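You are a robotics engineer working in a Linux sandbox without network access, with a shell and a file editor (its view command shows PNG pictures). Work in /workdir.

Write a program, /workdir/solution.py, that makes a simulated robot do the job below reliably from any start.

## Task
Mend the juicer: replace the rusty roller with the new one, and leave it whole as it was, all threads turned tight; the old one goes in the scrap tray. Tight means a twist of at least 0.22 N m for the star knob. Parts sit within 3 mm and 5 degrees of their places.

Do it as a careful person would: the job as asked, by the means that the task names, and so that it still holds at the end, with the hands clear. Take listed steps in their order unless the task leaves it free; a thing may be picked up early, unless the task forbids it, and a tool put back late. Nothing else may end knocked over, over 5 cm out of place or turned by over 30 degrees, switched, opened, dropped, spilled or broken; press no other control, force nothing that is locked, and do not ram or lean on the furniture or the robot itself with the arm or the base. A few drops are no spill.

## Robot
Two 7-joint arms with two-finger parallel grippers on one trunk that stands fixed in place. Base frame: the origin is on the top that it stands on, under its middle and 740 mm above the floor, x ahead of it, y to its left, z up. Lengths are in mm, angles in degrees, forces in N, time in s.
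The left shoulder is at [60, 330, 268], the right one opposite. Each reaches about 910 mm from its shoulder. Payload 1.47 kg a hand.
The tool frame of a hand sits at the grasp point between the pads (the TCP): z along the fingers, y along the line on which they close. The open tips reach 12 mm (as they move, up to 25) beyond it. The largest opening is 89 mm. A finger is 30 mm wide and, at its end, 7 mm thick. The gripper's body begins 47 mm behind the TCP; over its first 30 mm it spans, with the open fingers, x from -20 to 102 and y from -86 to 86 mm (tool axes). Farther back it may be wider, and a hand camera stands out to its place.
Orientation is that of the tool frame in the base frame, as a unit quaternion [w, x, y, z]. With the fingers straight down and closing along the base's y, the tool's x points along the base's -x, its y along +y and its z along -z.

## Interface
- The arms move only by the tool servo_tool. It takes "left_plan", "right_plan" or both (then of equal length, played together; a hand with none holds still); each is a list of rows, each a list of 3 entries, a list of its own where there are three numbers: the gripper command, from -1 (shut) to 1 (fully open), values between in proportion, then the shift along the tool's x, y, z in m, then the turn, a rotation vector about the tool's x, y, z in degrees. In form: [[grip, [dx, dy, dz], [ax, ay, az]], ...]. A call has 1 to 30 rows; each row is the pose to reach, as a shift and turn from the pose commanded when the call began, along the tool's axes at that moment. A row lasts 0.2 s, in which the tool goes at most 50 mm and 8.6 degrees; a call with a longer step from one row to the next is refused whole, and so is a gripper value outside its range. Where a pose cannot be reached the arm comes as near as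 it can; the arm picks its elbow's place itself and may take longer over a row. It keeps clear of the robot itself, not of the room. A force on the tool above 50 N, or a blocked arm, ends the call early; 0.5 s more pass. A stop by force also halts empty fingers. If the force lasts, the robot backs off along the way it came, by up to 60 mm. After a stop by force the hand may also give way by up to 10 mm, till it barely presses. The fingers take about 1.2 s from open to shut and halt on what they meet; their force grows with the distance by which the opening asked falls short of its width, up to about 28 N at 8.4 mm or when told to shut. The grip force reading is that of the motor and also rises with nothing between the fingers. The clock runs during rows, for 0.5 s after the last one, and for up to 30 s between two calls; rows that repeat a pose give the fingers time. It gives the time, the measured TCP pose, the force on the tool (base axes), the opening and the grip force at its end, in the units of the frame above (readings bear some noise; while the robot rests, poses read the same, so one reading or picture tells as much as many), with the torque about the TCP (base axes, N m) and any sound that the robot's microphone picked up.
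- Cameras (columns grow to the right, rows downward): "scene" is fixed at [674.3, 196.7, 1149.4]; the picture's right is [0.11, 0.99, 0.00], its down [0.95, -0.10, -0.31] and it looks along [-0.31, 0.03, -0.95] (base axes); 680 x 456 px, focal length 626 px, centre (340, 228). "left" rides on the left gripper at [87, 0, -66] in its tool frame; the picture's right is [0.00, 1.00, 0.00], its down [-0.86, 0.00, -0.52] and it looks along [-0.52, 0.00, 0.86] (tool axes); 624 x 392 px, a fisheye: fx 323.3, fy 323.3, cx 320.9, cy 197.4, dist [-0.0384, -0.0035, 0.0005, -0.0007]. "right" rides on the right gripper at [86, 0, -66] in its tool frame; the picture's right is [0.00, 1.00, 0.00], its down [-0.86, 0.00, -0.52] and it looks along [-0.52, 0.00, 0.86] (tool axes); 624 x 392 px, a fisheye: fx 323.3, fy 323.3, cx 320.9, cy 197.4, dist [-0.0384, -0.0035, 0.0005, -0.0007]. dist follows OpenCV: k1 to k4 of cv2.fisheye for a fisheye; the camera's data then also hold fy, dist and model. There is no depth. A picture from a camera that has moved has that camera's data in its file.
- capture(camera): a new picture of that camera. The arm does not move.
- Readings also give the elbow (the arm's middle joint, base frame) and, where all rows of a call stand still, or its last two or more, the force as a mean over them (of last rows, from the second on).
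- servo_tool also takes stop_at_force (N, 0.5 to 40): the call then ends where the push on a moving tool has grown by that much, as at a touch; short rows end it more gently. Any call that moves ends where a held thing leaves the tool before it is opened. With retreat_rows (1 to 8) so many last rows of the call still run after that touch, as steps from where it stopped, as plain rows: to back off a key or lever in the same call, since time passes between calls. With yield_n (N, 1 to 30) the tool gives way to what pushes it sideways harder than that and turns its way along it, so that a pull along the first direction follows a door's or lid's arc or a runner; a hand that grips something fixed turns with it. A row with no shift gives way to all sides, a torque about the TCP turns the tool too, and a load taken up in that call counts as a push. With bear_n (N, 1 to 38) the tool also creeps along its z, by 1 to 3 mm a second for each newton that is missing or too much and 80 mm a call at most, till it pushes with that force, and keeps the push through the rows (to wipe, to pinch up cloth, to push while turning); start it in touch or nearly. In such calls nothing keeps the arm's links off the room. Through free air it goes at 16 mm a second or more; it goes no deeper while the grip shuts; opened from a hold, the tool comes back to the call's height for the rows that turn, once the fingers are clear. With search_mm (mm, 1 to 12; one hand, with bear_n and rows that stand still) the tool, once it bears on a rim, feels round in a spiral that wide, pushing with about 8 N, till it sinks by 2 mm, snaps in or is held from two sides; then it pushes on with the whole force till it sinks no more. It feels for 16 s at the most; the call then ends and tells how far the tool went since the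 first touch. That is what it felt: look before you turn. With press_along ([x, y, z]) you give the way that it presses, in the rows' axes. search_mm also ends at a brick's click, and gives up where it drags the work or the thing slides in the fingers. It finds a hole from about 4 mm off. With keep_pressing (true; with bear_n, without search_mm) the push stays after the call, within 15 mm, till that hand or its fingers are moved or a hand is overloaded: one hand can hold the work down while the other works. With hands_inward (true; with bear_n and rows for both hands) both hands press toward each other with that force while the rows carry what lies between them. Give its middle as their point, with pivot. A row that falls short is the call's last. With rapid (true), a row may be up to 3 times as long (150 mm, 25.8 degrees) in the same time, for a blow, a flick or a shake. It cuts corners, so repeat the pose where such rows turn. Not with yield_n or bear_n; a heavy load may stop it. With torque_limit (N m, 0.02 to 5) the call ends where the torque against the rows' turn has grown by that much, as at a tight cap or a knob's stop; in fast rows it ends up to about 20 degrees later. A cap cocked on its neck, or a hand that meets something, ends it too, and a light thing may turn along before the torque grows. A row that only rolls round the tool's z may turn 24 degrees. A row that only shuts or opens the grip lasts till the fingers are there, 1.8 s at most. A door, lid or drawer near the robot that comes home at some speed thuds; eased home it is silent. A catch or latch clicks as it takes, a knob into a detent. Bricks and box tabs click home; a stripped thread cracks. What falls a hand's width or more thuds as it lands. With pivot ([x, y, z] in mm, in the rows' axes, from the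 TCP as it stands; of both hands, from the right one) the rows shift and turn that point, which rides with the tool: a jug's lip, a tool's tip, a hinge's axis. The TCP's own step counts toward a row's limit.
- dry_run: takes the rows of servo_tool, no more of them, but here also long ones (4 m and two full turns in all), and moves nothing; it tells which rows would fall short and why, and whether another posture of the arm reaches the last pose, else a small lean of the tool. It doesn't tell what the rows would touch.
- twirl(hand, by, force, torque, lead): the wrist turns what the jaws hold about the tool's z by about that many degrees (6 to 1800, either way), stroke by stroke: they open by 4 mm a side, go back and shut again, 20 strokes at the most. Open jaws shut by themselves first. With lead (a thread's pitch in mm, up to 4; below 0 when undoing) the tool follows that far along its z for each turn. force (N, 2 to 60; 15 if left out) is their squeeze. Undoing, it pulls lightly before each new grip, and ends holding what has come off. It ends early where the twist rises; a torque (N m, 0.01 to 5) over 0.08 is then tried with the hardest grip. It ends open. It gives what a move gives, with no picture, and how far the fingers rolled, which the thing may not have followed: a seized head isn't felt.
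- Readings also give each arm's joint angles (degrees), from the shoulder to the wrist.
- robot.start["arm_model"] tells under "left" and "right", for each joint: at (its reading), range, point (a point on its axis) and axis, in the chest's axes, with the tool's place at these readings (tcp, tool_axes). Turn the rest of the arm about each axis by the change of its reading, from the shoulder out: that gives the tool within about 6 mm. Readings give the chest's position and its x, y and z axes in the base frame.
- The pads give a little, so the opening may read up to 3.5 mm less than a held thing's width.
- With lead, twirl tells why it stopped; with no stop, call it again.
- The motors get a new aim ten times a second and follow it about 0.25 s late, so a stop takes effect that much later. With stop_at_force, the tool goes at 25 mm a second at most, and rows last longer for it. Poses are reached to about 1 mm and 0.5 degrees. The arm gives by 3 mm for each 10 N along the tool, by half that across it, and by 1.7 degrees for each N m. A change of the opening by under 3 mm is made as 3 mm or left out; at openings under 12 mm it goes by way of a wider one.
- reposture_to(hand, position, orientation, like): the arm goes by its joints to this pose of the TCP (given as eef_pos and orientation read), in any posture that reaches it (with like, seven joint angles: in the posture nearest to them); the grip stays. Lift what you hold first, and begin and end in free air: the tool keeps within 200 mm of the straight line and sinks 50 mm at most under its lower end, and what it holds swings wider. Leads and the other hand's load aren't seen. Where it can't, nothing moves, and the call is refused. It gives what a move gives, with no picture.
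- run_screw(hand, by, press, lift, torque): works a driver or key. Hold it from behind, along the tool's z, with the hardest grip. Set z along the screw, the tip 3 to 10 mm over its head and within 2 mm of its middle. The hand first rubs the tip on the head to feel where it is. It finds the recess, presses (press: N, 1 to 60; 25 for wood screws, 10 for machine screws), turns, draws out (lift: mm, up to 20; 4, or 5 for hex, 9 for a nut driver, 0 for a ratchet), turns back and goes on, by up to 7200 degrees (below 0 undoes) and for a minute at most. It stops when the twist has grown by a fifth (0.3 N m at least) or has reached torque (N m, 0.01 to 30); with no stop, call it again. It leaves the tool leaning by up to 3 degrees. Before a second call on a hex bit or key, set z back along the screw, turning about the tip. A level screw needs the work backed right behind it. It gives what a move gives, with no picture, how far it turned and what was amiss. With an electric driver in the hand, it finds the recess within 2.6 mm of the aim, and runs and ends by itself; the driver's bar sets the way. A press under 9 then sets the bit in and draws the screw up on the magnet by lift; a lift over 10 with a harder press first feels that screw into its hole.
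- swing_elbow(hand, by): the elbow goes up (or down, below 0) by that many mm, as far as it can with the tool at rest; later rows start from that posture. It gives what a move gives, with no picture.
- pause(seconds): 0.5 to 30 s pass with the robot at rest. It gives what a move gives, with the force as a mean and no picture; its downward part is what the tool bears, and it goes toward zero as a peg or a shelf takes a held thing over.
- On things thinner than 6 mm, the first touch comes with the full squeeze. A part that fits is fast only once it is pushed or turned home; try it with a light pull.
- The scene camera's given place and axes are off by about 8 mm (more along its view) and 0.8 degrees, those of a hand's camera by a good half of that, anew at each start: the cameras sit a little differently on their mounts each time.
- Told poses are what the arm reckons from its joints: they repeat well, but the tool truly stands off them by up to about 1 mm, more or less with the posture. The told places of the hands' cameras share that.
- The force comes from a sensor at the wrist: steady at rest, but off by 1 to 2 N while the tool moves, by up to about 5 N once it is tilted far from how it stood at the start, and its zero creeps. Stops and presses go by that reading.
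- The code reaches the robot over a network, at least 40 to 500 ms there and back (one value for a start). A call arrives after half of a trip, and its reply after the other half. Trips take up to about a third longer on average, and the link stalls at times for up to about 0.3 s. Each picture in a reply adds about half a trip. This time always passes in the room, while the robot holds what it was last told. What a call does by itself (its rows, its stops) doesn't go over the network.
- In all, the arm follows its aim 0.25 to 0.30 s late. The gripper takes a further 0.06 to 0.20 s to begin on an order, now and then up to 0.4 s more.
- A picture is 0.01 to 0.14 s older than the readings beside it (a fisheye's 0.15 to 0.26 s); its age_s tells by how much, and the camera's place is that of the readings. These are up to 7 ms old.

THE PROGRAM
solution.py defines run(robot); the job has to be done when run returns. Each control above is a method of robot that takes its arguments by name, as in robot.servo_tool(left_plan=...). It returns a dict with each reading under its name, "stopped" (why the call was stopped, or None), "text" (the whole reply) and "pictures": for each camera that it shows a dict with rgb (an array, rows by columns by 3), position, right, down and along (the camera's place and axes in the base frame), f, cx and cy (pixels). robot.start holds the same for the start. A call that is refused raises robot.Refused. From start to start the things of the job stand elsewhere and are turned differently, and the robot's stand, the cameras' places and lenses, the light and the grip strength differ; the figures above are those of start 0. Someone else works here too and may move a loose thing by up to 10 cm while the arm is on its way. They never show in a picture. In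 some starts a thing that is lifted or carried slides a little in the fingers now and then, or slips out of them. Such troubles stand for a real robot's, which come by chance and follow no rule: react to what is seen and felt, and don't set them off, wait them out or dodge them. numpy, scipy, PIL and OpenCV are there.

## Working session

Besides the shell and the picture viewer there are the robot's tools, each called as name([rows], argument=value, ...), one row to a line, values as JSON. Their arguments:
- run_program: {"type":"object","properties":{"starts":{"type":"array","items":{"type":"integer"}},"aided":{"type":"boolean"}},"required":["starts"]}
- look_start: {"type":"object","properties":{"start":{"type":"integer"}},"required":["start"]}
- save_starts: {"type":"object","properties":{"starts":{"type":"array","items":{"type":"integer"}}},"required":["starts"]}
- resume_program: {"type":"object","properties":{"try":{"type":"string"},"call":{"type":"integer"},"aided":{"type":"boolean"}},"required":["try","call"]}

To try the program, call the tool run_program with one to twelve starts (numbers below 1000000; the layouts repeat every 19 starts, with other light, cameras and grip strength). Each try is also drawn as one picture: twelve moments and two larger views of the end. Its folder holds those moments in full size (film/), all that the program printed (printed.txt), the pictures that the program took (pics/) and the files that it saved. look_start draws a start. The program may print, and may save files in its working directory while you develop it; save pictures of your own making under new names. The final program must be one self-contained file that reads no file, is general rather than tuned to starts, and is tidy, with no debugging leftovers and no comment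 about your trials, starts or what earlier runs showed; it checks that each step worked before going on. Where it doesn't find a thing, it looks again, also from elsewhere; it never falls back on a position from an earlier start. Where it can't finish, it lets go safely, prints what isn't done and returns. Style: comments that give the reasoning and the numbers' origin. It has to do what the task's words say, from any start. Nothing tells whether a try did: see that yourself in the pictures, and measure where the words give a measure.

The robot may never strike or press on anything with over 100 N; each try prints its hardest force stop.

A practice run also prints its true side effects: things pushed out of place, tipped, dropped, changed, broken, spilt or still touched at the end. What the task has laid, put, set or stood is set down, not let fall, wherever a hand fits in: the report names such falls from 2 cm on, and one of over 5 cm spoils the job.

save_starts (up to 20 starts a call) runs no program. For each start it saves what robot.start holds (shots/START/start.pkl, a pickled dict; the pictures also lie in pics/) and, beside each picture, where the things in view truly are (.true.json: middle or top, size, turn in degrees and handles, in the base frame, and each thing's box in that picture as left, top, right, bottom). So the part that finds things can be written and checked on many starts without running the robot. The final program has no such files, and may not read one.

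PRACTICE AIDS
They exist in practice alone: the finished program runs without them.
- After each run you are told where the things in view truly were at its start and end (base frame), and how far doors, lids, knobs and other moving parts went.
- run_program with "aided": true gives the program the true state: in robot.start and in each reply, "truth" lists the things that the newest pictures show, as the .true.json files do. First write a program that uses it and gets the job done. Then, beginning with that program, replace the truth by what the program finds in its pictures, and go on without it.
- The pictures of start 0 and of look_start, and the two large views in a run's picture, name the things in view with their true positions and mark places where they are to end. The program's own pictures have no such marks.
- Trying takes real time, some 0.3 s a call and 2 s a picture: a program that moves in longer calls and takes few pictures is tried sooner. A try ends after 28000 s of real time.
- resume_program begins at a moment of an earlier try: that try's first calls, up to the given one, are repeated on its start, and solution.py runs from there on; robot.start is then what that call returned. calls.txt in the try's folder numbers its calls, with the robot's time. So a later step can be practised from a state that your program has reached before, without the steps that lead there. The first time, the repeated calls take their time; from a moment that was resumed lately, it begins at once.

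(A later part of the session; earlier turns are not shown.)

```bash
cd /workdir && cat src/p_parts.py src/r_bench.py
```

```text
# ---------------------------------------------------------------------------
# The parts: how each is found, and how it may be gripped
# ---------------------------------------------------------------------------

class Part:
    """A thing with its pose on the bench or, while it is held, its pose in the tool's frame (grip)."""

    colour, size, height = "", (), 0.0  # the patch that the search looks for
    sure = 0.3  # the share of its edges that a fit must find; a fit to bare bench gets under 0.2
    slack = (15, 10)  # how far a guess may be off, in mm and degrees
    foot, middle = 0.0, 0.0  # heights on its own axis
    handled = False  # what is handled may fall, and come to rest anyhow

    def __init__(self, name, model):
        self.name, self.model = name, model
        self.home = self.pose = self.grip = self.last_seen = None

    @property
    def standing(self):
        return self.pose is not None and self.pose.R[2, 2] > 0.98

    def near_home(self, height):
        """Within the task's 3 mm and 5 degrees of its place in the juicer, or up to height mm above that."""
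        if self.pose is None or self.home is None:
            return False
        x, y, z = self.pose.p - self.home.p
        return math.hypot(x, y) < 3 and -3 < z < height and self.pose.R[2, 2] > math.cos(math.radians(5))

    @property
    def in_place(self):
        return self.near_home(3)

    def lose(self, where):
        self.pose, self.last_seen = None, where

    def looks(self, pose):
        """The model whose edges are fitted."""
        return self.model

    def guesses(self, find, tumbled):
        """Rough poses, given a function that finds patches; if tumbled, also those after a fall."""
        return find(self.colour, self.size, self.height)

    def fit(self, views, pose, scenery, free=False):
        """Fits its place and its turn on the bench; if free, also its height and its lean."""
        axis, (shift, swivel) = pose.R[:, 2], self.slack
        frame = upright(pose((0, 0, self.middle)), pose.yaw if abs(axis[2]) > 0.98 else bearing(axis))
        slack = (shift, shift, 15 * free, 15 * (free or abs(axis[2]) < 0.05), 15 * free, swivel)
        moved, share = fit(views, placed(self.looks(pose), frame.inverse() * pose), frame, slack, scenery)
        pose = moved * frame.inverse() * pose
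        if free:
            # A thing at rest neither floats nor sinks into another; the balls are good to some mm.
            balls = covering_balls(placed(self.model, pose))
            share *= -18 < clearance(scenery, balls[:, :3], balls[:, 3]).min() < 8
        return pose, share

    def swivel(self, before):
        """How far it has turned on the bench, where that matters to the grip."""
        if abs(self.pose.R[2, 2]) > 0.95:
            return 0.0
        return wrap(2 * (bearing(self.pose.R[:, 2]) - bearing(before.R[:, 2]))) / 2

    def taken(self, grip):
        """Its frame as it is reckoned with in the hand."""
        return grip


class Tray(Part):
    colour, size, height = "blue", (180, 110), 20.0

    def holds(self, part):
        if part.pose is None:
            return False
        x, y, z = np.abs(self.pose.local(part.pose.p))
        return x < 70 and y < 40 and z < 32


class Block(Part):
    colour, size, height = "rust", (60, 60), BLOCK_TOP
    sure = 0.45


class Leaflet(Part):
    colour, size, height = "grey", (420, 50), 20.0
    slack = (30, 6)

    def guesses(self, find, tumbled):
        return [frame * upright((0, 0, 0), flip) for frame in super().guesses(find, tumbled)[:2] for flip in (0, 180)]


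class Knob(Part):
    colour, size, height = "black", (34,), 22.0
    sure, slack, middle, handled = 0.25, (8, 15), 20.75, True
    width, opening, rise = 34.0, 48.0, 55.0  # rise: how far above its grasp the hand is clear of it
    play = 4.5  # how far off its height may be felt when it is seated
    footprint = [(0, 0, 20)]  # discs (x, y, radius) that cover it on the bench
    leans = (0, 90, -90)  # how it may be set down, the best first

    @property
    def in_place(self):
        """On its stud, screwed down or not."""
        return self.near_home(THREAD + 4)

    def looks(self, pose):
        return STAR

    def guesses(self, find, tumbled):
        """On its sleeve, on its head, or on the head's rim."""
        poses = super().guesses(find, tumbled)
        for frame in list(poses) if tumbled else []:
            poses.append(pointing(frame.p + 27 * UP, -UP))
            poses += [pointing(frame.p + 17 * UP - self.middle * level(angle), level(angle))
                      for angle in range(0, 360, 45)]
        return poses

    def fit(self, views, pose, scenery, free=False):
        """The star repeats every 60 degrees, and a fit draws it in from 15."""
        fits = [super().fit(views, pose, scenery, free)]
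        if fits[0][1] > 0.1:
            for spin in (20, 40):
                fits.append(super().fit(views, fits[0][0] * upright((0, 0, 0), spin), scenery, free))
        return max(fits, key=lambda found: found[1])

    def grasps(self, arm):
        """Always across the head. Near the bench the hand can tilt from -40 to 58 degrees, which
        is enough to give a fallen knob a quarter turn; failing that, it is only moved."""
        head, axis = self.pose((0, 0, self.middle)), self.pose.R[:, 2]
        if self.in_place:
            ways = itertools.product(arm.headings(head), [0])
        elif abs(axis[2]) > 0.95:
            tilts = (0, 20, -20, 35, -35, 50) if self.standing else (54, -37, 0)
            ways = [(heading, tilt) for tilt in tilts for heading in arm.headings(head)]
        else:
            ways = [(bearing(-axis), 54), (bearing(-axis), 50), (bearing(axis), -37)]
            ways += [(bearing(axis) + side, tilt) for tilt in (0, 25, -25, 45, -37) for side in (0, 180)]
        # An upright hand covers the head with its pads, whose tips stay 6 mm above the knob's foot.
        floor = lowest(placed(self.model, self.pose))
        return [pinch(head, heading, tilt, 17 if tilt else KNOB_GRIP - self.middle, floor) for heading, tilt in ways]


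class Plate(Part):
    colour, size, height = "green", (200, 99), 8.0
    sure, handled = 0.45, True
    width, opening, rise, play = 13.0, 36.0, 55.0, 3.0
    footprint = [(x, HANDLE_Y, 58) for x in (-55, 0, 55)]
    leans = (0,)

    def looks(self, pose):
        return PLATE + PLATE_MARKS

    def guesses(self, find, tumbled):
        return [frame * upright((0, 0, 0), flip) * Frame((0, -HANDLE_Y, 0))
                for frame in super().guesses(find, tumbled)[:2] for flip in (0, 180)]

    def swivel(self, before):
        return wrap(self.pose.yaw - before.yaw)

    def grasps(self, arm):
        """The pads cover the handle's bar, and their tips pass 4 mm above the rollers' pins."""
        sides = sorted((0, 180), key=lambda side: abs(wrap(self.home.yaw + side - arm.outward(self.home.p))))
        bar, slope = self.pose((0, HANDLE_Y, 37.5)), math.degrees(math.asin(self.pose.R[2, 0]))
        return [pinch(bar, self.pose.yaw + side, tilt + (-slope if side else slope), 11.5)
                for tilt in (0, 15, -15, 30) for side in sides]


class Roller(Part):
    """Both of its ends are alike, so its frame's z is kept pointing upward, or toward the wrist."""

    slack, foot, handled, rusty = (10, 12), -62.0, True, False
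    width, rise, play = 44.0, 80.0, 8.0
    footprint = [(0, 0, 62)]
    leans = (90, -90)

    @property
    def opening(self):
        """Wide round a roller that a touch would tip off its pin."""
        return 72.0 if self.standing and not self.in_place else 57.0

    def looks(self, pose):
        """Polished steel mirrors the bench, darkly, save where it faces the ceiling."""
        if self.rusty:
            return roller("rust", "rust")
        return roller("mirror", "steel" if pose.R[2, 2] > 0.9 else "mirror")

    def guesses(self, find, tumbled):
        """Standing on a pin, lying, or leaning on something with one end."""
        colour = "rust" if self.rusty else "grey"
        poses = [frame.shifted(62 * UP) for frame in find(colour, (44,), 101)[:2]]
        for frame in find(colour, (78, 44), 32)[:2]:
            poses.append(pointing(frame.p + 22 * UP, frame.R[:, 0]))
            poses += [pointing(frame.p + 40 * UP, side * frame.R[:, 0] + 0.7 * UP) for side in (-1, 1) if tumbled]
        return poses

    def fit(self, views, pose, scenery, free=False):
        pose, share = super().fit(views, pose, scenery, free or 0.3 < pose.R[2, 2] < 0.9 and len(views) > 1)
        return (pose if pose.R[2, 2] >= 0 else pose * HALF_TURN), share

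    def taken(self, grip):
        return grip if grip.R[2, 2] < 0 else grip * HALF_TURN

    def grasps(self, arm):
        """Always across the body. A standing roller is held high, so that it hangs; a lying one at its
        middle, and the new one so that a quarter turn of the hand will stand it up."""
        middle, axis = self.pose.p, self.pose.R[:, 2]
        if self.in_place:
            return [pinch(middle + 21 * UP, heading, 0, 12) for heading in self.ring_headings(arm)]
        if self.standing:
            return [pinch(middle + 21 * UP, heading, tilt, 12) for tilt in (0, -12, 12, -24, 24, -36, 36)
                    for heading in arm.headings(middle)]
        tilts = (52, 58, 45, 35, -37, -25, 25, -12, 12, 0)
        return [pinch(middle + along * axis, bearing(axis) + side, tilt, 12, lowest(placed(self.model, self.pose)))
                for along in ((20, 0) if axis[2] > 0.3 else (0, 15, -15))
                for tilt in (tilts[::-1] if self.rusty else tilts) for side in (0, 180)]

    def ring_headings(self, arm):
        """Between its two neighbours the fingers fit only when they close along the ring of rollers."""
        return sorted((self.home.yaw, self.home.yaw + 180), key=lambda h: abs(wrap(h - arm.outward(self.home.p))))


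# ---------------------------------------------------------------------------
# The bench: what stands where
# ---------------------------------------------------------------------------

class Bench:
    """Finds the things, keeps track of them, and takes the pictures for it."""

    def __init__(self, robot):
        self.robot, self.mount = robot, Frame()
        self.arms = [Arm(robot, hand) for hand in ("left", "right")]
        self.arm, self.idle = self.arms
        self.juicer, self.held, self.views = None, None, []
        self.knobs = [Knob("star knob", KNOB) for _ in STUDS]
        self.plate = Plate("cheek plate", PLATE)
        self.rollers = [Roller("roller", roller()) for _ in BUSHES]
        self.old, self.new = None, Roller("new roller", roller())
        self.tray, self.leaflet = Tray("scrap tray", TRAY), Leaflet("leaflet", LEAFLET)
        self.block = Block("block", BLOCK)

    def solids(self, *without, seen=False):
        """All that is known to stand there; if seen, as a camera sees it."""
        solids = MAST + self.idle.solids() + (self.arm.column() if seen else [])
        if self.juicer is None:
            # Till the juicer is found, nothing on the bench is taken to be over 270 mm high.
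            return solids + [box((0, 1000), (-1000, 1000), (0, 270), "unsure")]
        solids += placed(ROOM + ([] if self.juicer in without else BED + FITTINGS), self.juicer)
        for part in [*self.knobs, self.plate, *self.rollers, self.new, self.tray, self.leaflet, self.block]:
            if part.pose is not None and part not in without:
                solids += placed(part.looks(part.pose) if seen and part is self.plate else part.model, part.pose)
        return solids

    def look(self):
        arm = self.arm
        picture = self.robot.capture(camera=arm.hand)["pictures"][arm.hand]
        load = [Solid(solid.frame, solid.half + 2, solid.is_round, "hand") for solid in arm.load]
        return View(picture, self.mount, placed(finger_solids(arm.opening) + load, arm.pose))

    def look_down_on(self, point, heights, turns, count):
        """Up to count views of a point, from these heights and turns off the wrist's mid-range."""
        arm, views, used = self.arm, [], set()
        outward = arm.outward(point)
        # An upright hand can't come nearer than 200 mm to its shoulder's axis.
        reach = np.linalg.norm((point - arm.foot)[:2])
        point = point * (1, 1, 0) + max(0, 215 - reach) * level(outward)
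        for height, by in itertools.product(heights, turns):
            goal = stance(point + 25 * level(outward + by) + height * UP, outward + by)
            if len(views) < count and by not in used and arm.travel(goal, self.solids()):
                used.add(by)
                views.append(self.look())
        return views

    def area(self, point=None, within=170):
        """The bench, or the part of it round a point."""
        if point is None:
            return self.juicer, (-560, 560), BENCH[1]
        return Frame(point * (1, 1, 0)), (-within, within), (-within, within)

    def locate(self, part, views, area=None):
        """Fits the part where it was last seen, and wherever else these views suggest.

        It takes several views to tell how a fallen thing lies, and on what.
        """
        scenery, tumbled = self.solids(part, seen=True), part.handled and len(views) > 1
        area = area or self.area(part.pose and part.pose.p)

        def guesses(floors):
            return part.guesses(lambda *patch: search(views, *patch, area, scenery, floors=floors), tumbled)

        poses = [pose for pose in (part.pose, part.home if tumbled else None) if pose]
        fits = [part.fit(views, pose, scenery) for pose in poses + ([] if part.in_place else guesses([0.0]))]
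        fits.sort(key=lambda found: -found[1])
        if tumbled:
            # A free fit always finds a few more edges, so it has to be clearly better.
            poses = [pose for pose, _ in fits[:3]] + ([] if part.in_place else guesses(FLOORS))
            fits += [(pose, 0.85 * share) for pose, share in (part.fit(views, pose, scenery, True) for pose in poses)]
        pose, share = max(fits, key=lambda found: found[1], default=(None, 0))
        dbg("locate", part.name, len(views), len(fits), sorted([round(float(f[1]), 2) for f in fits])[::-1][:5], pose and (self.juicer.local(pose.p), self.juicer.R.T @ pose.R[:, 2], round(wrap(pose.yaw - self.juicer.yaw), 1)), part.pose and pose and np.linalg.norm(part.pose.p - pose.p).round(1), dbg_err(self, part, pose))
        if share >= part.sure:
            part.pose = pose
        return share >= part.sure

    def inspect(self, part):
        """A closer look from up to three sides."""
        heights = [part.pose.p[2] + by for by in (160, 220, 290)]
        views = self.look_down_on(part.pose.p, heights, (-70, 0, 70, -120, 120), 3)
        return len(views) > 1 and self.locate(part, views)

    def seek(self, part):
        """Looks for a part from ever new places, those nearest to where it was last seen first."""
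        last = self.juicer.p if part.last_seen is None else part.last_seen
        spots = [self.juicer((x, y, 0)) for x in range(-450, 451, 180) for y in (-200, 0, 200, 400)]
        spots = [last] + sorted(spots, key=lambda spot: np.linalg.norm((spot - last)[:2]))
        views = []
        for spot in spots:
            part.pose = None
            fresh = self.look_down_on(spot, (300, 350), (-50, 50, 0), 2 if spot is last else 1)
            views = (views + fresh)[-3:]
            if fresh and self.locate(part, views, self.area()) and (not part.handled or self.inspect(part)):
                return
        part.pose = None
        raise Trouble(f"the {part.name} was not found")

    def spot_juicer(self, views):
        """The juicer's place to a few cm, by its green plate; its handle and label tell the front."""
        model = BED + FITTINGS + placed(PLATE + PLATE_MARKS, Frame(PLATE_SEAT * UP))
        model += [solid for x, y in STUDS for solid in placed(KNOB, Frame((x, y, KNOB_SEAT)))]
        model += [solid for x, y in BUSHES for solid in placed(roller(), Frame((x, y, ROLLER_SEAT)))]
        bench = [box((-2000, 2000), (-2000, 2000), (-40, 0), "wood")]
        for frame in search(views, "green", (200, 99), KNOB_SEAT, (Frame(), (0, 900), (-800, 800)), bench):
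            ways = []
            for flip in (0, 180):
                guess = frame * upright((0, 0, 0), flip) * Frame((0, -HANDLE_Y, 0))
                ways.append([fit([view], model, guess, (30, 30, 0, 0, 0, 10), bench, (16, 12, 8, 5, 3, 2))
                             for view in views])
            fits = max(ways, key=lambda fits: sum(share for _, share in fits))
            # The hands' cameras are told more truly than the scene's, which comes first.
            pose, share = max(fits[1:] + [(fits[0][0], fits[0][1] * 0.6)], key=lambda found: found[1])
            if share > 0.28:
                return pose
        return None

    def find_juicer(self):
        pictures = self.robot.start["pictures"]
        views = [View(pictures["scene"])]
        views += [View(pictures[arm.hand], None, placed(finger_solids(arm.opening), arm.pose)) for arm in self.arms]
        lookouts = itertools.product((0, 40, -40, 75, -75), (self.arms, self.arms[::-1]))
        while (pose := self.spot_juicer(views)) is None:
            angle, (self.arm, self.idle) = next(lookouts, (None, self.arms))
            if angle is None:
                raise Trouble("the juicer was not found")
            if self.arm.travel(stance(self.arm.foot + 330 * level(angle) + 400 * UP, angle), self.solids()):
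                views = [View(self.robot.capture(camera="scene")["pictures"]["scene"]), self.look()]
        self.arm, self.idle = sorted(self.arms, key=lambda arm: np.linalg.norm(arm.foot - pose.p))
        self.settle(pose)

    def settle(self, pose):
        """Sets the juicer's pose, and with it those of the parts in it."""
        self.juicer = pose
        homes = [upright((x, y, KNOB_SEAT)) for x, y in STUDS] + [Frame(PLATE_SEAT * UP)]
        middle = np.mean(BUSHES, 0)
        homes += [upright((x, y, ROLLER_SEAT), bearing((x, y) - middle)) for x, y in BUSHES]
        for part, home in zip([*self.knobs, self.plate, *self.rollers], homes):
            part.home = part.pose = pose * home

    def park_idle(self):
        """Folds the other arm away, toward the robot's middle, where no furniture is."""
        self.arm, self.idle = self.idle, self.arm
        arm, inward = self.arm, -np.sign(self.arm.foot[1])
        spots = [stance(arm.foot + reach * level(inward * angle) + 330 * UP, inward * (angle - 30))
                 for reach in (200, 240, 280, 330) for angle in range(-15, 61, 15)]
        spots.sort(key=lambda spot: -np.linalg.norm(spot[:2] - self.juicer.p[:2]))
        obstacles, arm.jaws = self.solids(), 0.0
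        for spot in spots:
            if arm.gaps([spot], obstacles)[0] > 45 and arm.travel(spot, obstacles):
                break
        self.arm, self.idle = self.idle, self.arm

    def survey(self):
        """Views from all round fix the juicer, the camera's seat on its mount and all else."""
        self.find_juicer()
        for arm in self.arms:
            arm.raise_elbow()
        self.park_idle()
        arm, juicer = self.arm, self.juicer
        outward = arm.outward(juicer.p)
        # 300 mm up, the fingers clear the leaflet, whose place isn't known yet.
        goals = [stance(juicer.p + 50 * level(outward + by) + 300 * UP, outward + by) for by in (-110, -35, 35, 110)]
        goals = goals[::-1] if wrap(arm.at[3] - outward) > 0 else goals
        goals += [stance(juicer.p + 30 * level(juicer.yaw + side) + 230 * UP, juicer.yaw + side) for side in (0, 180)]
        goals += [stance(point, arm.outward(point)) for point in juicer([(-200, 0, 300), (200, 0, 300)])]
        self.views = [self.look() for goal in goals if arm.travel(goal, self.solids())]
        inside = [*self.knobs, self.plate, *self.rollers]
        model = BED + FITTINGS + [solid for part in inside for solid in placed(
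            self.plate.looks(part.pose) if part is self.plate else part.model, juicer.inverse() * part.pose)]
        pose, share = fit(self.views, model, juicer, (20, 20, 0, 0, 0, 3), self.solids(juicer, *inside, seen=True),
                          (24, 16, 12, 8, 5, 3, 2, 2), calibrate=True)
        if len(self.views) < 4 or share < 0.4:
            raise Trouble("the juicer could not be measured")
        self.mount = self.views[0].told.inverse() * self.views[0].camera
        self.settle(pose)
        dbg("juicer", pose.p, pose.yaw, share, len(self.views), self.mount.p, turn_vector(self.mount.R), "coarse off", pose.local(juicer.p))
        self.old = max(self.rollers, key=self.rustiness)
        self.old.name, self.old.rusty = "rusty roller", True
        dbg("rust", [round(self.rustiness(r), 2) for r in self.rollers])
        for part in (self.leaflet, self.tray, self.block, self.new):
            if not self.locate(part, self.views, self.area()) and part is not self.block:
                self.seek(part)

    def rustiness(self, part):
        """How red the roller's upper pin is, where the survey's views show it."""
        point, reds = part.pose((0, 0, 60)), []
        for view in self.views:
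            pixel = view.project(point)[None]
            if view.holds(pixel)[0] and view.cast(pixel, self.solids())[1][0] > np.linalg.norm(point - view.camera.p) - 9:
                reds.append(sample(view.tones, pixel[None])[0, 0, 0])
        return float(np.median(reds)) if reds else 0.0

    def bare(self, points, views):
        """For each point on the bench, whether the views show plain wood there."""
        scenery, wood, other = self.solids(seen=True), 0, 0
        for view in views:
            pixels = view.project(points)
            shown = view.holds(pixels) & (view.cast(pixels, scenery)[0] == "wood")
            shades = sample(view.balanced().astype(np.float32), pixels[None])[0]
            strange = sum(likeness(shades, colour) for colour in ("grey", "green", "blue", "rust")) > 0.5
            wood, other = wood + (shown & ~strange), other + (shown & strange)
        return wood > other
```

```bash
cd /workdir && sed -n 1,300p src/t_job.py
```

```text
# ---------------------------------------------------------------------------
# Handling: taking a part, and leaving it somewhere
# ---------------------------------------------------------------------------

class Handling(Bench):

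    def reach_for(self, part, suits=None):
        """Brings the open hand round a part; False if no grasp will do."""
        arm = self.arm
        for attempt in range(6):
            if part.pose is None:
                self.seek(part)
            arm.jaws = part.opening
            grasp = arm.go_above(part.grasps(arm), part.rise, self.solids(), part.opening, suits)
            if grasp is None:
                return False
            # If it was found again twice, the close views that miss it are just poor ones.
            if self.descend(part, grasp, attempt > 1):
                return True
            arm.feel(raised(arm.at, grasp[2] + part.rise - arm.at[2]), 15.0)
        raise Trouble(f"the hand could not get round the {part.name}")

    def descend(self, part, grasp, trusting):
        """Comes down in two steps and looks before each, since someone may move the part meanwhile."""
        planned = part.pose
        for height in (part.rise / 2, 0):
            if not self.locate(part, [self.look()]) and not trusting:
                part.lose(planned.p)
                return False
            shift, swivel = part.pose.p - planned.p, part.swivel(planned)
            if np.linalg.norm(shift) > 6 or abs(swivel) > 8:
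                return False
            if self.arm.feel(raised(grasp, height) + (*shift, swivel, 0), 5.0):
                part.lose(planned.p)
                return False
        return True

    def pick_up(self, part):
        """Grips and lifts; the pads give by up to 3.5 mm, and they bring a loose thing to their middle."""
        arm, opening, seated = self.arm, part.opening, part.in_place
        if seated and part.grip is None:
            part.home = part.pose
        arm.grip(0.0)
        if not part.width - 4.5 < arm.opening < part.width + 2:
            arm.grip(opening)
            part.lose(part.pose.p)
            raise Trouble(f"the fingers did not shut on the {part.name}")
        self.hold(part)
        # A roller leaves the juicer above its neighbours' pins.
        self.lift(135 if seated and isinstance(part, Roller) else 40)

    def take(self, part):
        if self.held is not part:
            if not self.reach_for(part):
                raise Trouble(f"the {part.name} is out of reach")
            self.pick_up(part)

    def hold(self, part):
        grip = part.taken(self.arm.pose.inverse() * part.pose)
        self.held, part.pose, self.arm.load_width = part, None, self.arm.opening
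        self.set_grip(grip.shifted((0, -grip((0, HANDLE_Y * (part is self.plate), part.middle))[1], 0)))
        dbg("grip", part.name, part.grip.p, part.grip.R[:, 2])
        dbg_held(self)  # DEV

    def set_grip(self, grip):
        self.held.grip, self.arm.load = grip, placed(self.held.model, grip)

    def check_grip(self):
        """Measures how the thing sits in the fingers now.

        Its weight may have pulled it down between the pads. One view can hardly tell that from a
        slide sideways or a turn, so these are believed only where they fit clearly better.
        """
        arm, part = self.arm, self.held
        self.robot.tag = "held"  # DEV
        view = self.look()
        self.robot.tag = ""  # DEV
        view.fingers = placed(finger_solids(arm.opening), arm.pose)
        pose, frame = arm.pose * part.grip, upright(arm.pose((0, 0, 12)), heading_of(arm.pose))
        model, scenery = placed(part.looks(pose), frame.inverse() * pose), self.solids(seen=True)
        sunk, turned = (fit([view], model, frame, slack, scenery, (16, 12, 8, 5, 3, 2))
                        for slack in ((0, 0, 8, 0, 0, 0), (3, 0.5, 8, 0.5, 5, 1)))
        moved, share = turned if turned[1] > sunk[1] + 0.2 else sunk
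        dbg("in hand", part.name, frame.local(sunk[0].p), round(sunk[1], 2), "|", frame.local(turned[0].p), turn_vector(frame.R.T @ turned[0].R), round(turned[1], 2))
        if share > 0.25:
            self.set_grip(arm.pose.inverse() * moved * frame.inverse() * pose)
        dbg_held(self)  # DEV

    def let_go(self, pose):
        """Opens by 6 mm a side and rises clear; the part should then have this pose."""
        arm, part = self.arm, self.held
        part.pose, self.held, arm.load = pose, None, []
        arm.grip(part.width + 13)
        self.lift(part.rise)

    def lift(self, by):
        """Straight up; 18 N is over three times the heaviest part's weight."""
        if self.arm.feel(raised(self.arm.at, by), 18.0):
            raise Trouble("something caught on the way up")

    @staticmethod
    def resting(part, grip, place, heading, lean=0):
        """The stance in which a held part stands with its foot at this place, or lies on it."""
        tilt = wrap(lean - slant(grip))
        pose = hand_pose((0, 0, 0), heading, tilt) * grip
        under = (*pose((0, 0, part.middle))[:2], lowest(placed(part.model, pose))) if lean else pose((0, 0, part.foot))
        return stance(place - under, heading, tilt)

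    def plate_heading(self, yaw):
        """The heading that gives the held plate this yaw."""
        plate = self.plate
        return yaw - (pose_of(self.resting(plate, plate.grip, np.zeros(3), 0.0)) * plate.grip).yaw

    def free_spots(self, part):
        """Frames on the bench with room for the part, near the juicer but not crowded, the best first."""
        arm = self.arm
        things = [solid for solid in self.solids(part) if solid.paint != "wood"] + arm.column()
        if part is not self.plate and self.plate.in_place:
            # The plate is the hardest to find room for, so its spot is kept free.
            things += [solid for spot in itertools.islice(self.free_spots(self.plate), 1) for solid in placed(PLATE, spot)]
        # The hand will need room round the new roller and the block.
        things += [post(*other.pose.p[:2], 75, (0, 100), "unsure") for other in (self.new, self.block)
                   if other.pose is not None and other is not part]
        grid = self.juicer([(x, y, 0) for x in range(-440, 441, 20) for y in range(-240, 361, 20)])
        reach = np.linalg.norm((grid - arm.foot)[:, :2], axis=1)
        best_reach = 370 if isinstance(part, Roller) else np.clip(reach, 260, 480)
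        cost = np.linalg.norm((grid - self.juicer.p)[:, :2], axis=1) + 3 * np.abs(reach - best_reach)
        discs, spots = np.array(part.footprint, float), []
        for yaw in (0, 45, -45, 90, -90) if part is self.plate else (0,):
            centres = grid[:, None] + upright((0, 0, 0), self.juicer.yaw + yaw)(discs * (1, 1, 0))
            room = np.min([clearance(things, centres + z * UP, discs[:, 2]) for z in (10, 60, 110, 250)], (0, 2))
            room = np.minimum(room, (self.juicer.local(centres)[..., 1] - discs[:, 2]).min(1) - BENCH[1][0] - 30)
            spots += [(cost[i] + 4 * max(70 - room[i], 0) + abs(yaw), i, yaw)
                      for i in np.flatnonzero((room > 15) & (reach > 215) & (reach < 600))]
        ring = np.array([(0.0, 0.0, 0.0)] + [0.7 * level(angle) for angle in range(0, 360, 60)])
        outline, offered = np.vstack([(x, y, 0) + radius * ring for x, y, radius in discs]), []
        for _, i, yaw in sorted(spots):
            if all(np.linalg.norm(grid[i] - place) > 45 or yaw != other for place, other in offered):
                offered.append((grid[i], yaw))
                spot = upright(grid[i], self.juicer.yaw + yaw)
                if self.bare(spot(outline), self.views).mean() > 0.8:
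                    yield spot

    def parking_stances(self):
        """Ways to leave the held part on the bench: upright if the hand can tilt so far, else lying."""
        arm, part = self.arm, self.held
        spots = list(itertools.islice(self.free_spots(part), 25))
        for lean, spot in itertools.product(part.leans, spots):
            if part is self.plate:
                headings = [self.plate_heading(spot.yaw)]
            elif lean or abs(slant(part.grip)) > 25:
                # Across the arm's reach, a tilted hand can come from either side.
                headings = [arm.outward(spot.p) + by for by in (90, -90, 45, -45, 0)]
            else:
                headings = arm.headings(spot.p, 45)
            for heading in headings:
                goal = self.resting(part, part.grip, spot.p, heading, lean)
                # A knob that is held by the pads' corners has to drop its last few mm.
                drop = max(0.0, 2 - arm.gaps([goal], placed(ROOM[:1], self.juicer), part.width, [])[0])
                if drop < 9:
                    yield raised(goal, drop)

    def park(self):
        """Sets the held part down on a free piece of the bench."""
        arm, part = self.arm, self.held
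        goal = arm.go_above(self.parking_stances(), 45, self.solids(), part.width + 13)
        if goal is None:
            raise Trouble(f"there is no room to put the {part.name} down")
        # It may have sunk in the fingers by a centimetre or more.
        height = arm.touch_down(goal, 4.0, 20.0)
        dbg("parked", part.name, height, goal[3:])
        if not -8 < height < 20:
            raise Trouble(f"the {part.name} did not come to rest on the bench")
        pose = pose_of(arm.at) * part.grip
        pose = pose.shifted(-lowest(placed(part.model, pose)) * UP)
        self.let_go(upright(pose.p * (1, 1, 0), pose.yaw) if pose.R[2, 2] > 0.98 else pose)
        if not (self.locate(part, [self.look()]) if part.standing else self.inspect(part)):
            part.lose(pose.p)

    def insert(self, seat, headings, rise, lead):
        """Lowers the held part till its foot is at the seat; False if the hand can't get there.

        It enters its hole over the last lead mm. On the rim it would stop by that much too high.
        """
        arm, part = self.arm, self.held
        goals = [self.resting(part, part.grip, seat, heading) for heading in headings]
        goal = arm.go_above(goals, rise, self.solids(), part.width + 13)
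        if goal is None:
            return False
        for height in (rise, lead + 8):
            if height < rise and arm.feel(raised(goal, height), 5.0):
                raise Trouble(f"the {part.name} met something above its place")
            self.check_grip()
            goal = self.resting(part, part.grip, seat, self.plate_heading(part.home.yaw) if part is self.plate else goal[3])
        arm.feel(raised(goal, lead + 3), 5.0)
        height = arm.touch_down(goal, 7.0, lead + 3)
        dbg("depth", height, arm.pose.p - goal[:3])
        if height > part.play:
            arm.call(arm.rows([arm.aim] * 3), arm.aim, bear_n=12, search_mm=5)
            height = arm.touch_down(raised(arm.at, goal[2] - arm.at[2]), 7.0, lead)
            dbg("searched", height, arm.pose.p - goal[:3])
        if abs(height) > part.play:
            raise Trouble(f"the {part.name} did not go into its place")
        return True

    def stand_in_block(self):
        """Leaves the held roller upright in the block's hole, if the hand can."""
        part = self.held
        if self.block.pose is None or not self.insert(self.hole, self.arm.headings(self.hole), 50, PIN):
            return False
        self.let_go(upright(self.hole - part.foot * UP))
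        return True

    @property
    def hole(self):
        return self.block.pose((0, 0, BLOCK_TOP - PIN))

    def put_down(self):
        if not (isinstance(self.held, Roller) and self.stand_in_block()):
            self.park()

    def recover(self, trouble):
        """Gets the hand back into free air, and notes a part that has fallen."""
        arm, part = self.arm, self.held
        if isinstance(trouble, Lost) and part:
            part.lose(arm.pose.p)
            self.held, arm.load = None, []
            arm.grip(part.width + 13)
        elif not part and arm.jaws < arm.opening - 3:
            arm.grip(arm.opening + 12)
        obstacles = self.solids()
        for by in (135, 80, 40):
            path = blend([arm.at, raised(arm.at, min(by, max(20, 270 - arm.at[2])))], 20.0, 8.0)
            if arm.trace(arm.joints, path, obstacles) is not None and arm.gaps(path[-1:], obstacles, load=[])[0] > 0:
                arm.feel(path[-1], 25.0)
                break


def slant(grip):
    """By how much a held part hangs toward the camera's side of the fingers."""
    x, _, z = -grip.R[:, 2]
    return math.degrees(math.atan2(x, z))


# ---------------------------------------------------------------------------
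# The job. Each step starts from what is known, so it can be tried again.
# ---------------------------------------------------------------------------

class Job(Handling):

    def wind_back(self, knob, way):
        """Turns the open hand on a knob to the start of a stroke; gives the stroke's angle."""
        arm = self.arm
        low, high = arm.roll_range(self.solids(knob), knob.opening)
        first, last = (low, high)[::way]
        if first:
            arm.roll(first, 0.0)
        arm.move(stance((*knob.home.p[:2], knob.pose.p[2] + KNOB_GRIP), arm.at[3]))
        return last - first

    def unscrew(self, knob):
        """Turns the knob anticlockwise till a pull of 4 mm brings it along.

        While the thread holds, that pull takes 5 N or more.
        """
        arm, turned = self.arm, 0
        if knob.grip is None:
            knob.home = upright((*knob.pose.p[:2], knob.home.p[2]))
        while turned < 2 * 360 * THREAD:
            angle = self.wind_back(knob, 1)
            if angle < 30:
                break
            free, arm.jaws = arm.force[2], 0.0
            arm.roll(angle, angle / 360, pull=4.0)
            turned += angle
            knob.pose = knob.home.shifted(min(THREAD, knob.pose.p[2] - knob.home.p[2] + angle / 360) * UP)
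            dbg("stroke", angle, turned, "pull", arm.force[2] - free)
            if abs(arm.opening - knob.width) > 4:
                knob.lose(knob.home.p)
                break
            if arm.force[2] - free > -2 and knob.pose.p[2] > knob.home.p[2] + THREAD / 3:
                knob.pose = upright((*knob.home.p[:2], arm.pose.p[2] - KNOB_GRIP))
                self.hold(knob)
                self.lift(25)
                return
            arm.grip(knob.opening - 4)
        raise Trouble("a star knob does not come off")

    def stand_up(self, knob):
        """A fallen knob needs a quarter turn or two, and first a move if it lies badly."""
        for _ in range(5):
            if self.held is knob:
                self.park()
            if knob.pose is None:
                self.seek(knob)
            if knob.in_place or knob.standing and knob.pose.p[2] < 3:
                return
            self.take(knob)
```

```bash
cd /workdir && sed -n 300,570p src/t_job.py; cat dev/rec.py dev/tr.sh build.py dev/fake.py tmp/lay.py
```

```text
            self.take(knob)
        raise Trouble("a star knob could not be stood up")

    def take_off(self, knob):
        for _ in range(3):
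            self.stand_up(knob)
            if not knob.in_place:
                return
            if not self.reach_for(knob):
                raise Trouble("a star knob is out of reach")
            if knob.in_place:
                self.unscrew(knob)
        raise Trouble("a star knob is still on its stud")

    def put_on(self, knob):
        """Sets the knob on its stud, where the thread begins."""
        if self.held is not knob:
            self.stand_up(knob)
        if not knob.in_place:
            self.take(knob)
            start = knob.home.shifted(THREAD * UP)
            if not self.insert(start.p, self.arm.headings(start.p), 30, STUD_TOP - KNOB_SEAT - THREAD):
                raise Trouble("a star knob can't be brought to its stud")
            self.let_go(start)

    def screw_on(self, knob):
        """Runs the knob down till it is snug, and has the robot tighten it.

        The twist is 0.05 N m on the free thread and then rises by 0.017 for each degree.
        The last strokes are slower, as the stop comes 0.3 s late.
        """
        arm = self.arm
        self.put_on(knob)
        if not (self.reach_for(knob) and knob.in_place):
            raise Trouble("a star knob did not stay on its stud")
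        for _ in range(int(2 * 360 * THREAD / 90)):
            angle, gap = self.wind_back(knob, -1), knob.pose.p[2] - knob.home.p[2]
            arm.grip(0.0)
            if abs(arm.opening - knob.width) > 4:
                knob.lose(knob.home.p)
                break
            # The hand leads the thread by 0.7 mm, a push of about 3 N that makes it catch.
            snug = arm.roll(angle, angle / 360 - 0.7, 23 if gap > 2 else 10, torque_limit=0.12)
            knob.pose = knob.home.shifted(max(0.0, gap + angle / 360) * UP)
            dbg("on", angle, gap, snug, arm.force, arm.torque)
            arm.grip(knob.opening - 4)
            if snug and self.tighten(knob):
                self.lift(knob.rise)
                knob.pose = knob.home
                if self.locate(knob, [self.look()]) and knob.in_place:
                    return
                knob.lose(knob.home.p)
                break
        raise Trouble("a star knob did not get tight")

    def tighten(self, knob):
        """0.4 N m leaves a good margin over the 0.22 asked, and is about half of what the pads can pass on."""
        arm = self.arm
        low, high = arm.roll_range(self.solids(knob), knob.opening)
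        arm.roll(min(high, (low + high) / 2 + 30), 0.0)
        stopped = arm.order("twirl", hand=arm.hand, by=60, force=28, torque=0.4, lead=1.0)
        dbg("twirl", stopped, low, high, heading_of(arm.aim), heading_of(arm.pose))
        arm.aim = arm.pose
        arm.grip(knob.opening)
        return "torque asked" in (stopped or "")

    def lift_plate(self):
        self.take(self.plate)
        self.park()

    def refit_plate(self):
        plate = self.plate
        self.take(plate)
        if not self.insert(plate.home.p, [self.plate_heading(plate.home.yaw)], 45, STUD_TOP - PLATE_SEAT + 1):
            raise Trouble("the cheek plate can't be brought to its place")
        self.let_go(plate.home)
        self.confirm(plate)

    def confirm(self, part):
        """Sees that a part has stayed in its place in the juicer."""
        if not (self.locate(part, [self.look()]) and part.in_place or self.inspect(part) and part.in_place):
            part.lose(part.home.p)
            raise Trouble(f"the {part.name} is not in its place")

    def find_tray(self):
        tray = self.tray
        views = [] if tray.pose is None else self.look_down_on(tray.pose.p, (230, 280, 330), (-40, 40, 0), 2)
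        if not (views and self.locate(tray, views)):
            tray.lose(self.juicer.p if tray.pose is None else tray.pose.p)
            self.seek(tray)
        return views

    def swings(self):
        """Paths that set the held roller's lower pin on the tray's floor and swing round it till it lies.

        The roller pivots between the pads, so the hand keeps its tilt.
        """
        part, tray = self.held, self.tray.pose
        hangs, pad = slant(part.grip), np.array([0.0, 0.0, 14.0])
        length = (pad - part.grip((0, 0, part.foot))) @ part.grip.R[:, 2]
        for skew, side, way in itertools.product((0, 15, -15, 30, -30), (0, 180), (1, -1)):
            along = level(tray.yaw + side + skew)
            heading = bearing(way * along)
            for tilt in (way * 90 - hangs, way * 30, way * 18, way * 42):
                first = way * (hangs + tilt)
                if -40 < tilt < 58 and 15 <= first <= 90.1:
                    path = []
                    for lean in np.radians(np.linspace(first, 90, int(90.1 - first) // 3 + 1)):
                        cos, sin = math.cos(lean), math.sin(lean)
                        # It rests on the pin's rounded end, and at last on the body's rim.
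                        height = max(length * cos + 4 * sin, (length - PIN) * cos + 22 * sin)
                        point = tray((0, 0, 4)) + (60 - length * sin) * along + height * UP
                        path.append(stance(hand_pose(point, heading, tilt)(-pad), heading, tilt))
                    yield path

    def lay_in_tray(self):
        arm, part, tray = self.arm, self.held, self.tray
        for _ in range(3):
            obstacles, planned = self.solids(), tray.pose
            for path in self.swings():
                if (arm.spans(path[0]) and arm.gaps(path + [raised(path[-1], by) for by in (25, 50, 80)], obstacles, 57, []).min() > 2
                        and arm.travel(raised(path[0], 50), obstacles, path[::5] + [path[-1], raised(path[-1], 80)])):
                    break
            else:
                raise Trouble("the scrap tray is out of reach")
            if not self.locate(tray, [self.look()]):
                self.find_tray()
            if np.linalg.norm(tray.pose.p - planned.p) < 8 and abs(wrap(2 * (tray.pose.yaw - planned.yaw))) < 16:
                break
        else:
            raise Trouble("the scrap tray does not stay in one place")
        sunk = arm.touch_down(path[0], 4.0, 20.0)
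        dbg("tray touch", sunk, path[0][3:], len(path))
        if not -8 < sunk < 25:
            raise Trouble("the tray's floor was not felt")
        # A roller that has sunk in the fingers swings on a longer arm.
        first = math.radians(slant(part.grip) + path[0][4])
        leans = np.linspace(first, math.copysign(math.pi / 2, first), len(path))
        longer = sunk / max(math.cos(first), 0.5)
        along = level(path[0][3])
        path = [five + (*longer * (math.cos(lean) * UP - (math.sin(lean) - math.sin(first)) * along), 0, 0)
                for five, lean in zip(path, leans)]
        arm.play(path[1:], stop_at_force=20)
        dbg("swung", arm.force, arm.pose.p - path[-1][:3])
        if len(path) > 1 and arm.pose.p[2] > path[-1][2] + 12:
            raise Trouble("the rusty roller did not lie down in the tray")
        self.let_go(pointing(tray.pose((0, 0, 26)), along))

    def scrap(self):
        part = self.old
        self.find_tray()
        if self.held is not part:
            if self.reach_for(part):
                self.pick_up(part)
            elif not self.tray.holds(part):
                raise Trouble("the rusty roller is out of reach")
        if self.held is part:
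            self.lay_in_tray()
        self.check_tray()

    def check_tray(self):
        part, views = self.old, self.find_tray()
        if not (views and self.locate(part, views)):
            part.lose(self.tray.pose.p)
            self.seek(part)
        if not self.tray.holds(part):
            raise Trouble("the rusty roller is not in the scrap tray")

    def fit_new_roller(self):
        """Straight into the juicer if it can be held nearly upright, else by way of the block."""
        arm, part = self.arm, self.new
        part.home = self.old.home
        bush, sides = part.home((0, 0, part.foot)), part.ring_headings(arm)

        def leads_to(seat, headings, rise, steepest):
            def suits(grasp, joints):
                grip = part.taken(pose_of(grasp).inverse() * part.pose)
                goals = [self.resting(part, grip, seat, heading) for heading in headings]
                return abs(slant(grip)) < steepest and any(arm.approaches(
                    goals, rise, self.solids(part), part.width + 13, placed(part.model, grip),
                    start=raised(grasp, 40), joints=joints))
            return suits

        for _ in range(5):
            if self.held is not part:
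                if not self.reach_for(part, leads_to(bush, sides, 135, 26)):
                    if self.block.pose is None:
                        self.seek(self.block)
                    if not (self.reach_for(part, leads_to(self.hole, arm.headings(self.hole, 30), 50, 59))
                            or self.reach_for(part)):
                        raise Trouble("the new roller is out of reach")
                self.pick_up(part)
            if abs(slant(part.grip)) < 30 and self.insert(bush, sides, 135, PIN):
                self.let_go(part.home)
                return self.confirm(part)
            self.put_down()
        raise Trouble("the new roller can't be brought to its place")

    def insist(self, step):
        """Tries a step up to six times. A grip that has failed twice is given up for a new one."""
        failures = []
        while True:
            try:
                if failures:
                    self.recover(failures[-1])
                if len(failures) in (2, 4) and self.held:
                    self.put_down()
                if self.juicer and not self.held:
                    self.arm.raise_elbow()
                return step()
            except Trouble as trouble:
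                dbg("TROUBLE", trouble, [f.name for f in _tb.extract_tb(trouble.__traceback__)][1:])
                failures.append(trouble)
                if len(failures) == 6:
                    raise

    def leave_rusty_roller(self):
        """Someone may have been at the tray meanwhile."""
        try:
            self.check_tray()
        except Trouble:
            self.scrap()

    def steps(self):
        first, second = self.knobs
        return [("finding the juicer and its parts", self.survey),
                ("taking off the first star knob", lambda: self.take_off(first)),
                ("taking off the second star knob", lambda: self.take_off(second)),
                ("lifting off the cheek plate", self.lift_plate),
                ("putting the rusty roller in the scrap tray", self.scrap),
                ("fitting the new roller", self.fit_new_roller),
                ("putting the cheek plate back", self.refit_plate),
                ("tightening the first star knob", lambda: self.screw_on(first)),
                ("tightening the second star knob", lambda: self.screw_on(second)),
                ("seeing that the rusty roller is still in the tray", self.leave_rusty_roller)]

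    def give_up(self, trouble):
        """Leaves nothing in the hand; where no proper place is to be had, it is set down on what is below."""
        for leave in (self.put_down, self.set_down_here):
            try:
                self.recover(trouble)
                if self.held:
                    leave()
            except Trouble as further:
                trouble = further

    def set_down_here(self):
        self.arm.feel(raised(self.arm.at, -self.arm.at[2]), 5.0)
        self.let_go(None)


def run(robot):
    robot = Recorder(robot)  # DEV
    job = Job(robot)
    steps = job.steps()
    for index, (_, step) in enumerate(steps):
        dbg("STEP", _)
        try:
            job.insist(step)
        except Trouble as trouble:
            job.give_up(trouble)
            print(f"Stopped, because {trouble}. Not done: {'; '.join(name for name, _ in steps[index:])}.")
            dbg("GAVE UP", trouble)
            return
    print("The juicer is mended, and the rusty roller is in the scrap tray.")
    dbg("DONE")


# ---- development recorder (not part of the final program) ----
import pickle as _pickle, time as _time, traceback as _tb
np.set_printoptions(precision=2, suppress=True, linewidth=170)
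_LOG=open('trace.txt','w')
def dbg(*a): print(*a,file=_LOG,flush=True)
class Recorder:
    def __init__(s, robot):
        s._r=robot; s.start=robot.start; s.Refused=robot.Refused; s.n=0; s.f=open('log.pkl','wb'); s.truth=robot.start.get('truth')
        s.tag=''; s.t=0; s._dump('start',{},robot.start)
    def _dump(s,name,k,rep):
        rep=dict(rep); 
        if rep.get('pictures'):
            rep['pictures']={c:{**{a:b for a,b in p.items() if a!='rgb'},'png':cv2.imencode('.png',p['rgb'])[1].tobytes()} for c,p in rep['pictures'].items()}
        _pickle.dump((name,k,rep,getattr(s,'tag','')),s.f); s.f.flush()
    def __getattr__(s,name):
        fn=getattr(s._r,name)
        def call(**k):
            s.n+=1
            rep=fn(**k)
            if rep.get('truth'): s.truth=rep['truth']
            s._dump(name,k,rep)
            st=[f.name for f in _tb.extract_stack()[:-1] if f.name not in('call','play','order','insist','<lambda>','run','<module>','_run','main','_run_code','_run_module_as_main')][-4:]
            h='left' if 'left_plan' in k or k.get('hand')=='left' else 'right'
            if h+'_eef_pos' in rep and name!='dry_run':
                s.t=rep['t']
                w,x,y,z=rep[h+'_orientation']; P=Frame(rep[h+'_eef_pos'],Rotation.from_quat([x,y,z,w]).as_matrix())
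                o={a:b for a,b in k.items() if not a.endswith('_plan') and a!='hand'}
                dbg(f"  #{s.n} {'' if name=='servo_tool' else name} t={rep['t']:.1f} {'/'.join(st)} {h[0]} n={len(k.get(h+'_plan',[]))} {o or ''} p={P.p} h={heading_of(P):.1f} ti={tilt_of(P):.1f} F={np.array(rep.get(h+'_mean force',rep[h+'_ft_force']))} T={np.array(rep[h+'_wrist_torque'])} op={rep[h+'_opening']} gf={rep[h+'_grasp_force']} q={np.round(rep[h+'_joint angles']).astype(int)}"+(f" STOP {rep['stopped'][:45]}" if rep['stopped'] else '')+(' SHORT' if 'out of reach' in rep['text'] else '')+''.join(' SOUND '+l for l in rep['text'].split('\n') if 'sound' in l.lower() or 'heard' in l.lower()))
            elif name=='dry_run':
                if 'fall short' in rep['text']: dbg(f"  #{s.n} dry {rep['text'][:260]!r}")
            else: dbg(f"  #{s.n} {name} {k} {'/'.join(st)}")
            return rep
        return call
def _mid(part): return {'star knob':(0,0,14),'cheek plate':(0,6.5,22)}.get(part.name,(0,0,0))
def _near(job,p): return min([t for t in job.robot.truth if 'centre' in t],key=lambda t:np.linalg.norm(t['centre']-p))
def dbg_held(job):
    if not job.robot.start.get('truth'): return
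    arm,part=job.arm,job.held; mid=_mid(part); t=_near(job,arm.pose(part.grip(mid)))
    dbg('   held err',arm.pose.local(t['centre'])-part.grip(mid),'tilt',t['tilt'],'slant',round(slant(part.grip),1))
def dbg_err(job,part,pose):
    if not job.robot.start.get('truth') or pose is None or not part.handled: return ''
    p=pose(_mid(part)); t=_near(job,p); return f"err {(p-t['centre']).round(1)} {t['name'][:6]} tilt {t['tilt']}"
#!/bin/bash
# tr.sh RUN [pattern to keep]: condensed trace
cut -c1-${W:-250} /workdir/runs/$1/trace.txt | grep -v 'survey/\|capture\|unscrew/grip\|unscrew/move\|unscrew/roll' | sed -e 's/ q=\[[^]]*\]//' -e "s/mend\///" -e "s/{'stop_at_force': \([0-9.]*\)}/f\1/" -e 's/array//g' -e 's/stopped in row \([0-9]*\) ([a-z]* hand)/\1/' | tr -s ' '
import sys,glob,re
src=''.join(open(p).read() for p in sorted(glob.glob('/workdir/src/*.py')))
if 'final' in sys.argv:
    src=''.join(l for l in src.splitlines(True) if not l.lstrip().startswith('dbg(') and '# DEV' not in l)
else:
    src+=''.join(open(p).read() for p in ['/workdir/dev/rec.py']+sys.argv[1:])
open('/workdir/solution.py','w').write(src)
"""kinematic stand-in for the robot, to test planning offline"""
import pickle,sys,numpy as np
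sys.path.insert(0,'/workdir'); sys.path.insert(0,'/workdir/tmp')
import solution as S
from scipy.spatial.transform import Rotation
from lay import things
class Fake:
    class Refused(Exception): pass
    def __init__(s,i):
        s.start=pickle.load(open(f'/workdir/shots/{i}/start.pkl','rb')); s.start['truth']=things(i); s.state=dict(s.start); s.state.pop('pictures'); s.state['stopped']=None; s.state['text']=''
        s.K={h:S.Linkage(s.start['arm_model'][h],S.Frame(s.start['chest position'],np.array(s.start['chest axes']).T)) for h in('left','right')}
    def servo_tool(s,**k):
        h='left' if 'left_plan' in k else 'right'; st=s.state
        w,x,y,z=st[h+'_orientation']; P=S.Frame(st[h+'_eef_pos'],Rotation.from_quat([x,y,z,w]).as_matrix()); q=np.array(st[h+'_joint angles'],float)
        rows=k[h+'_plan']; assert 1<=len(rows)<=30; pd=np.zeros(3); pr=np.zeros(3); Q=P
        for g,d,r in rows:
            d=np.array(d)*1000; r=np.array(r)
            assert np.linalg.norm(d-pd)<=50.01,(d,pd)
            N=P.nudged(np.r_[d,r]); tv=S.turn_vector(Q.R.T@N.R)
            assert np.linalg.norm(tv)<=8.6 or (np.linalg.norm(tv[:2])<1e-3 and abs(tv[2])<=24),tv
            pd,pr=d,r; Q=N
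            q2=s.K[h].follow(q,Q); assert q2 is not None,'unreachable'; q=q2
        x,y,z,w=Rotation.from_matrix(Q.R).as_quat()
        st.update({h+'_eef_pos':Q.p,h+'_orientation':[w,x,y,z],h+'_joint angles':q,h+'_opening':(g+1)*44.5,'t':st['t']+0.2*len(rows)+0.9})
        return dict(st)
    def swing_elbow(s,**k): return dict(s.state)
    def dry_run(s,**k): return dict(text='every row is in reach',stopped=None)
    def capture(s,**k): return dict(text='',stopped=None,pictures={})
if __name__=='__main__':
    for i in sys.argv[1:]:
        print('=====',i); S.run(Fake(int(i)))
import pickle, numpy as np, json, sys, glob
np.set_printoptions(precision=0,suppress=True,linewidth=170)
def things(i):
    out={}
    for c in ('scene','left','right'):
        for t in json.load(open(f'shots/{i}/pics/000_{c}.true.json'))['things']:
            if 'centre' in t: out[(t['name'],tuple(t['centre']))]=t
    return list(out.values())
if __name__=='__main__':
  for i in sorted(int(p.split('/')[1]) for p in glob.glob('shots/*')):
    S=pickle.load(open(f'shots/{i}/start.pkl','rb')); t=things(i)
    pl=[x for x in t if x['name']=='green cheek plate'][0]
    a=np.radians(pl['yaw']); R=np.array([[np.cos(a),-np.sin(a),0],[np.sin(a),np.cos(a),0],[0,0,1]])
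    c=np.array(pl['centre'])-R@[0,6.4,145]
    L=lambda p:(np.array(p)-c)@R
    s=f"{i:2d} yaw {pl['yaw']:5.0f} sh L{L([60,330,0])[:2]} R{L([60,-330,0])[:2]} pole{L([0,0,0])[:2]}"
    for x in t:
        if x['name']=='roller' and abs(x['centre'][2]-82)>3 or x['name'] in('scrap tray','leaflet'):
            s+=f" | {x['name'][:4]} {L(x['centre'])} {(x['yaw']-pl['yaw']+180)%360-180:.0f} {x['tilt']}"
    print(s)
  S=pickle.load(open('shots/0/start.pkl','rb'))
  np.set_printoptions(precision=1)
  for k,v in S['arm_model']['left'].items(): print(k,np.array(v))
```

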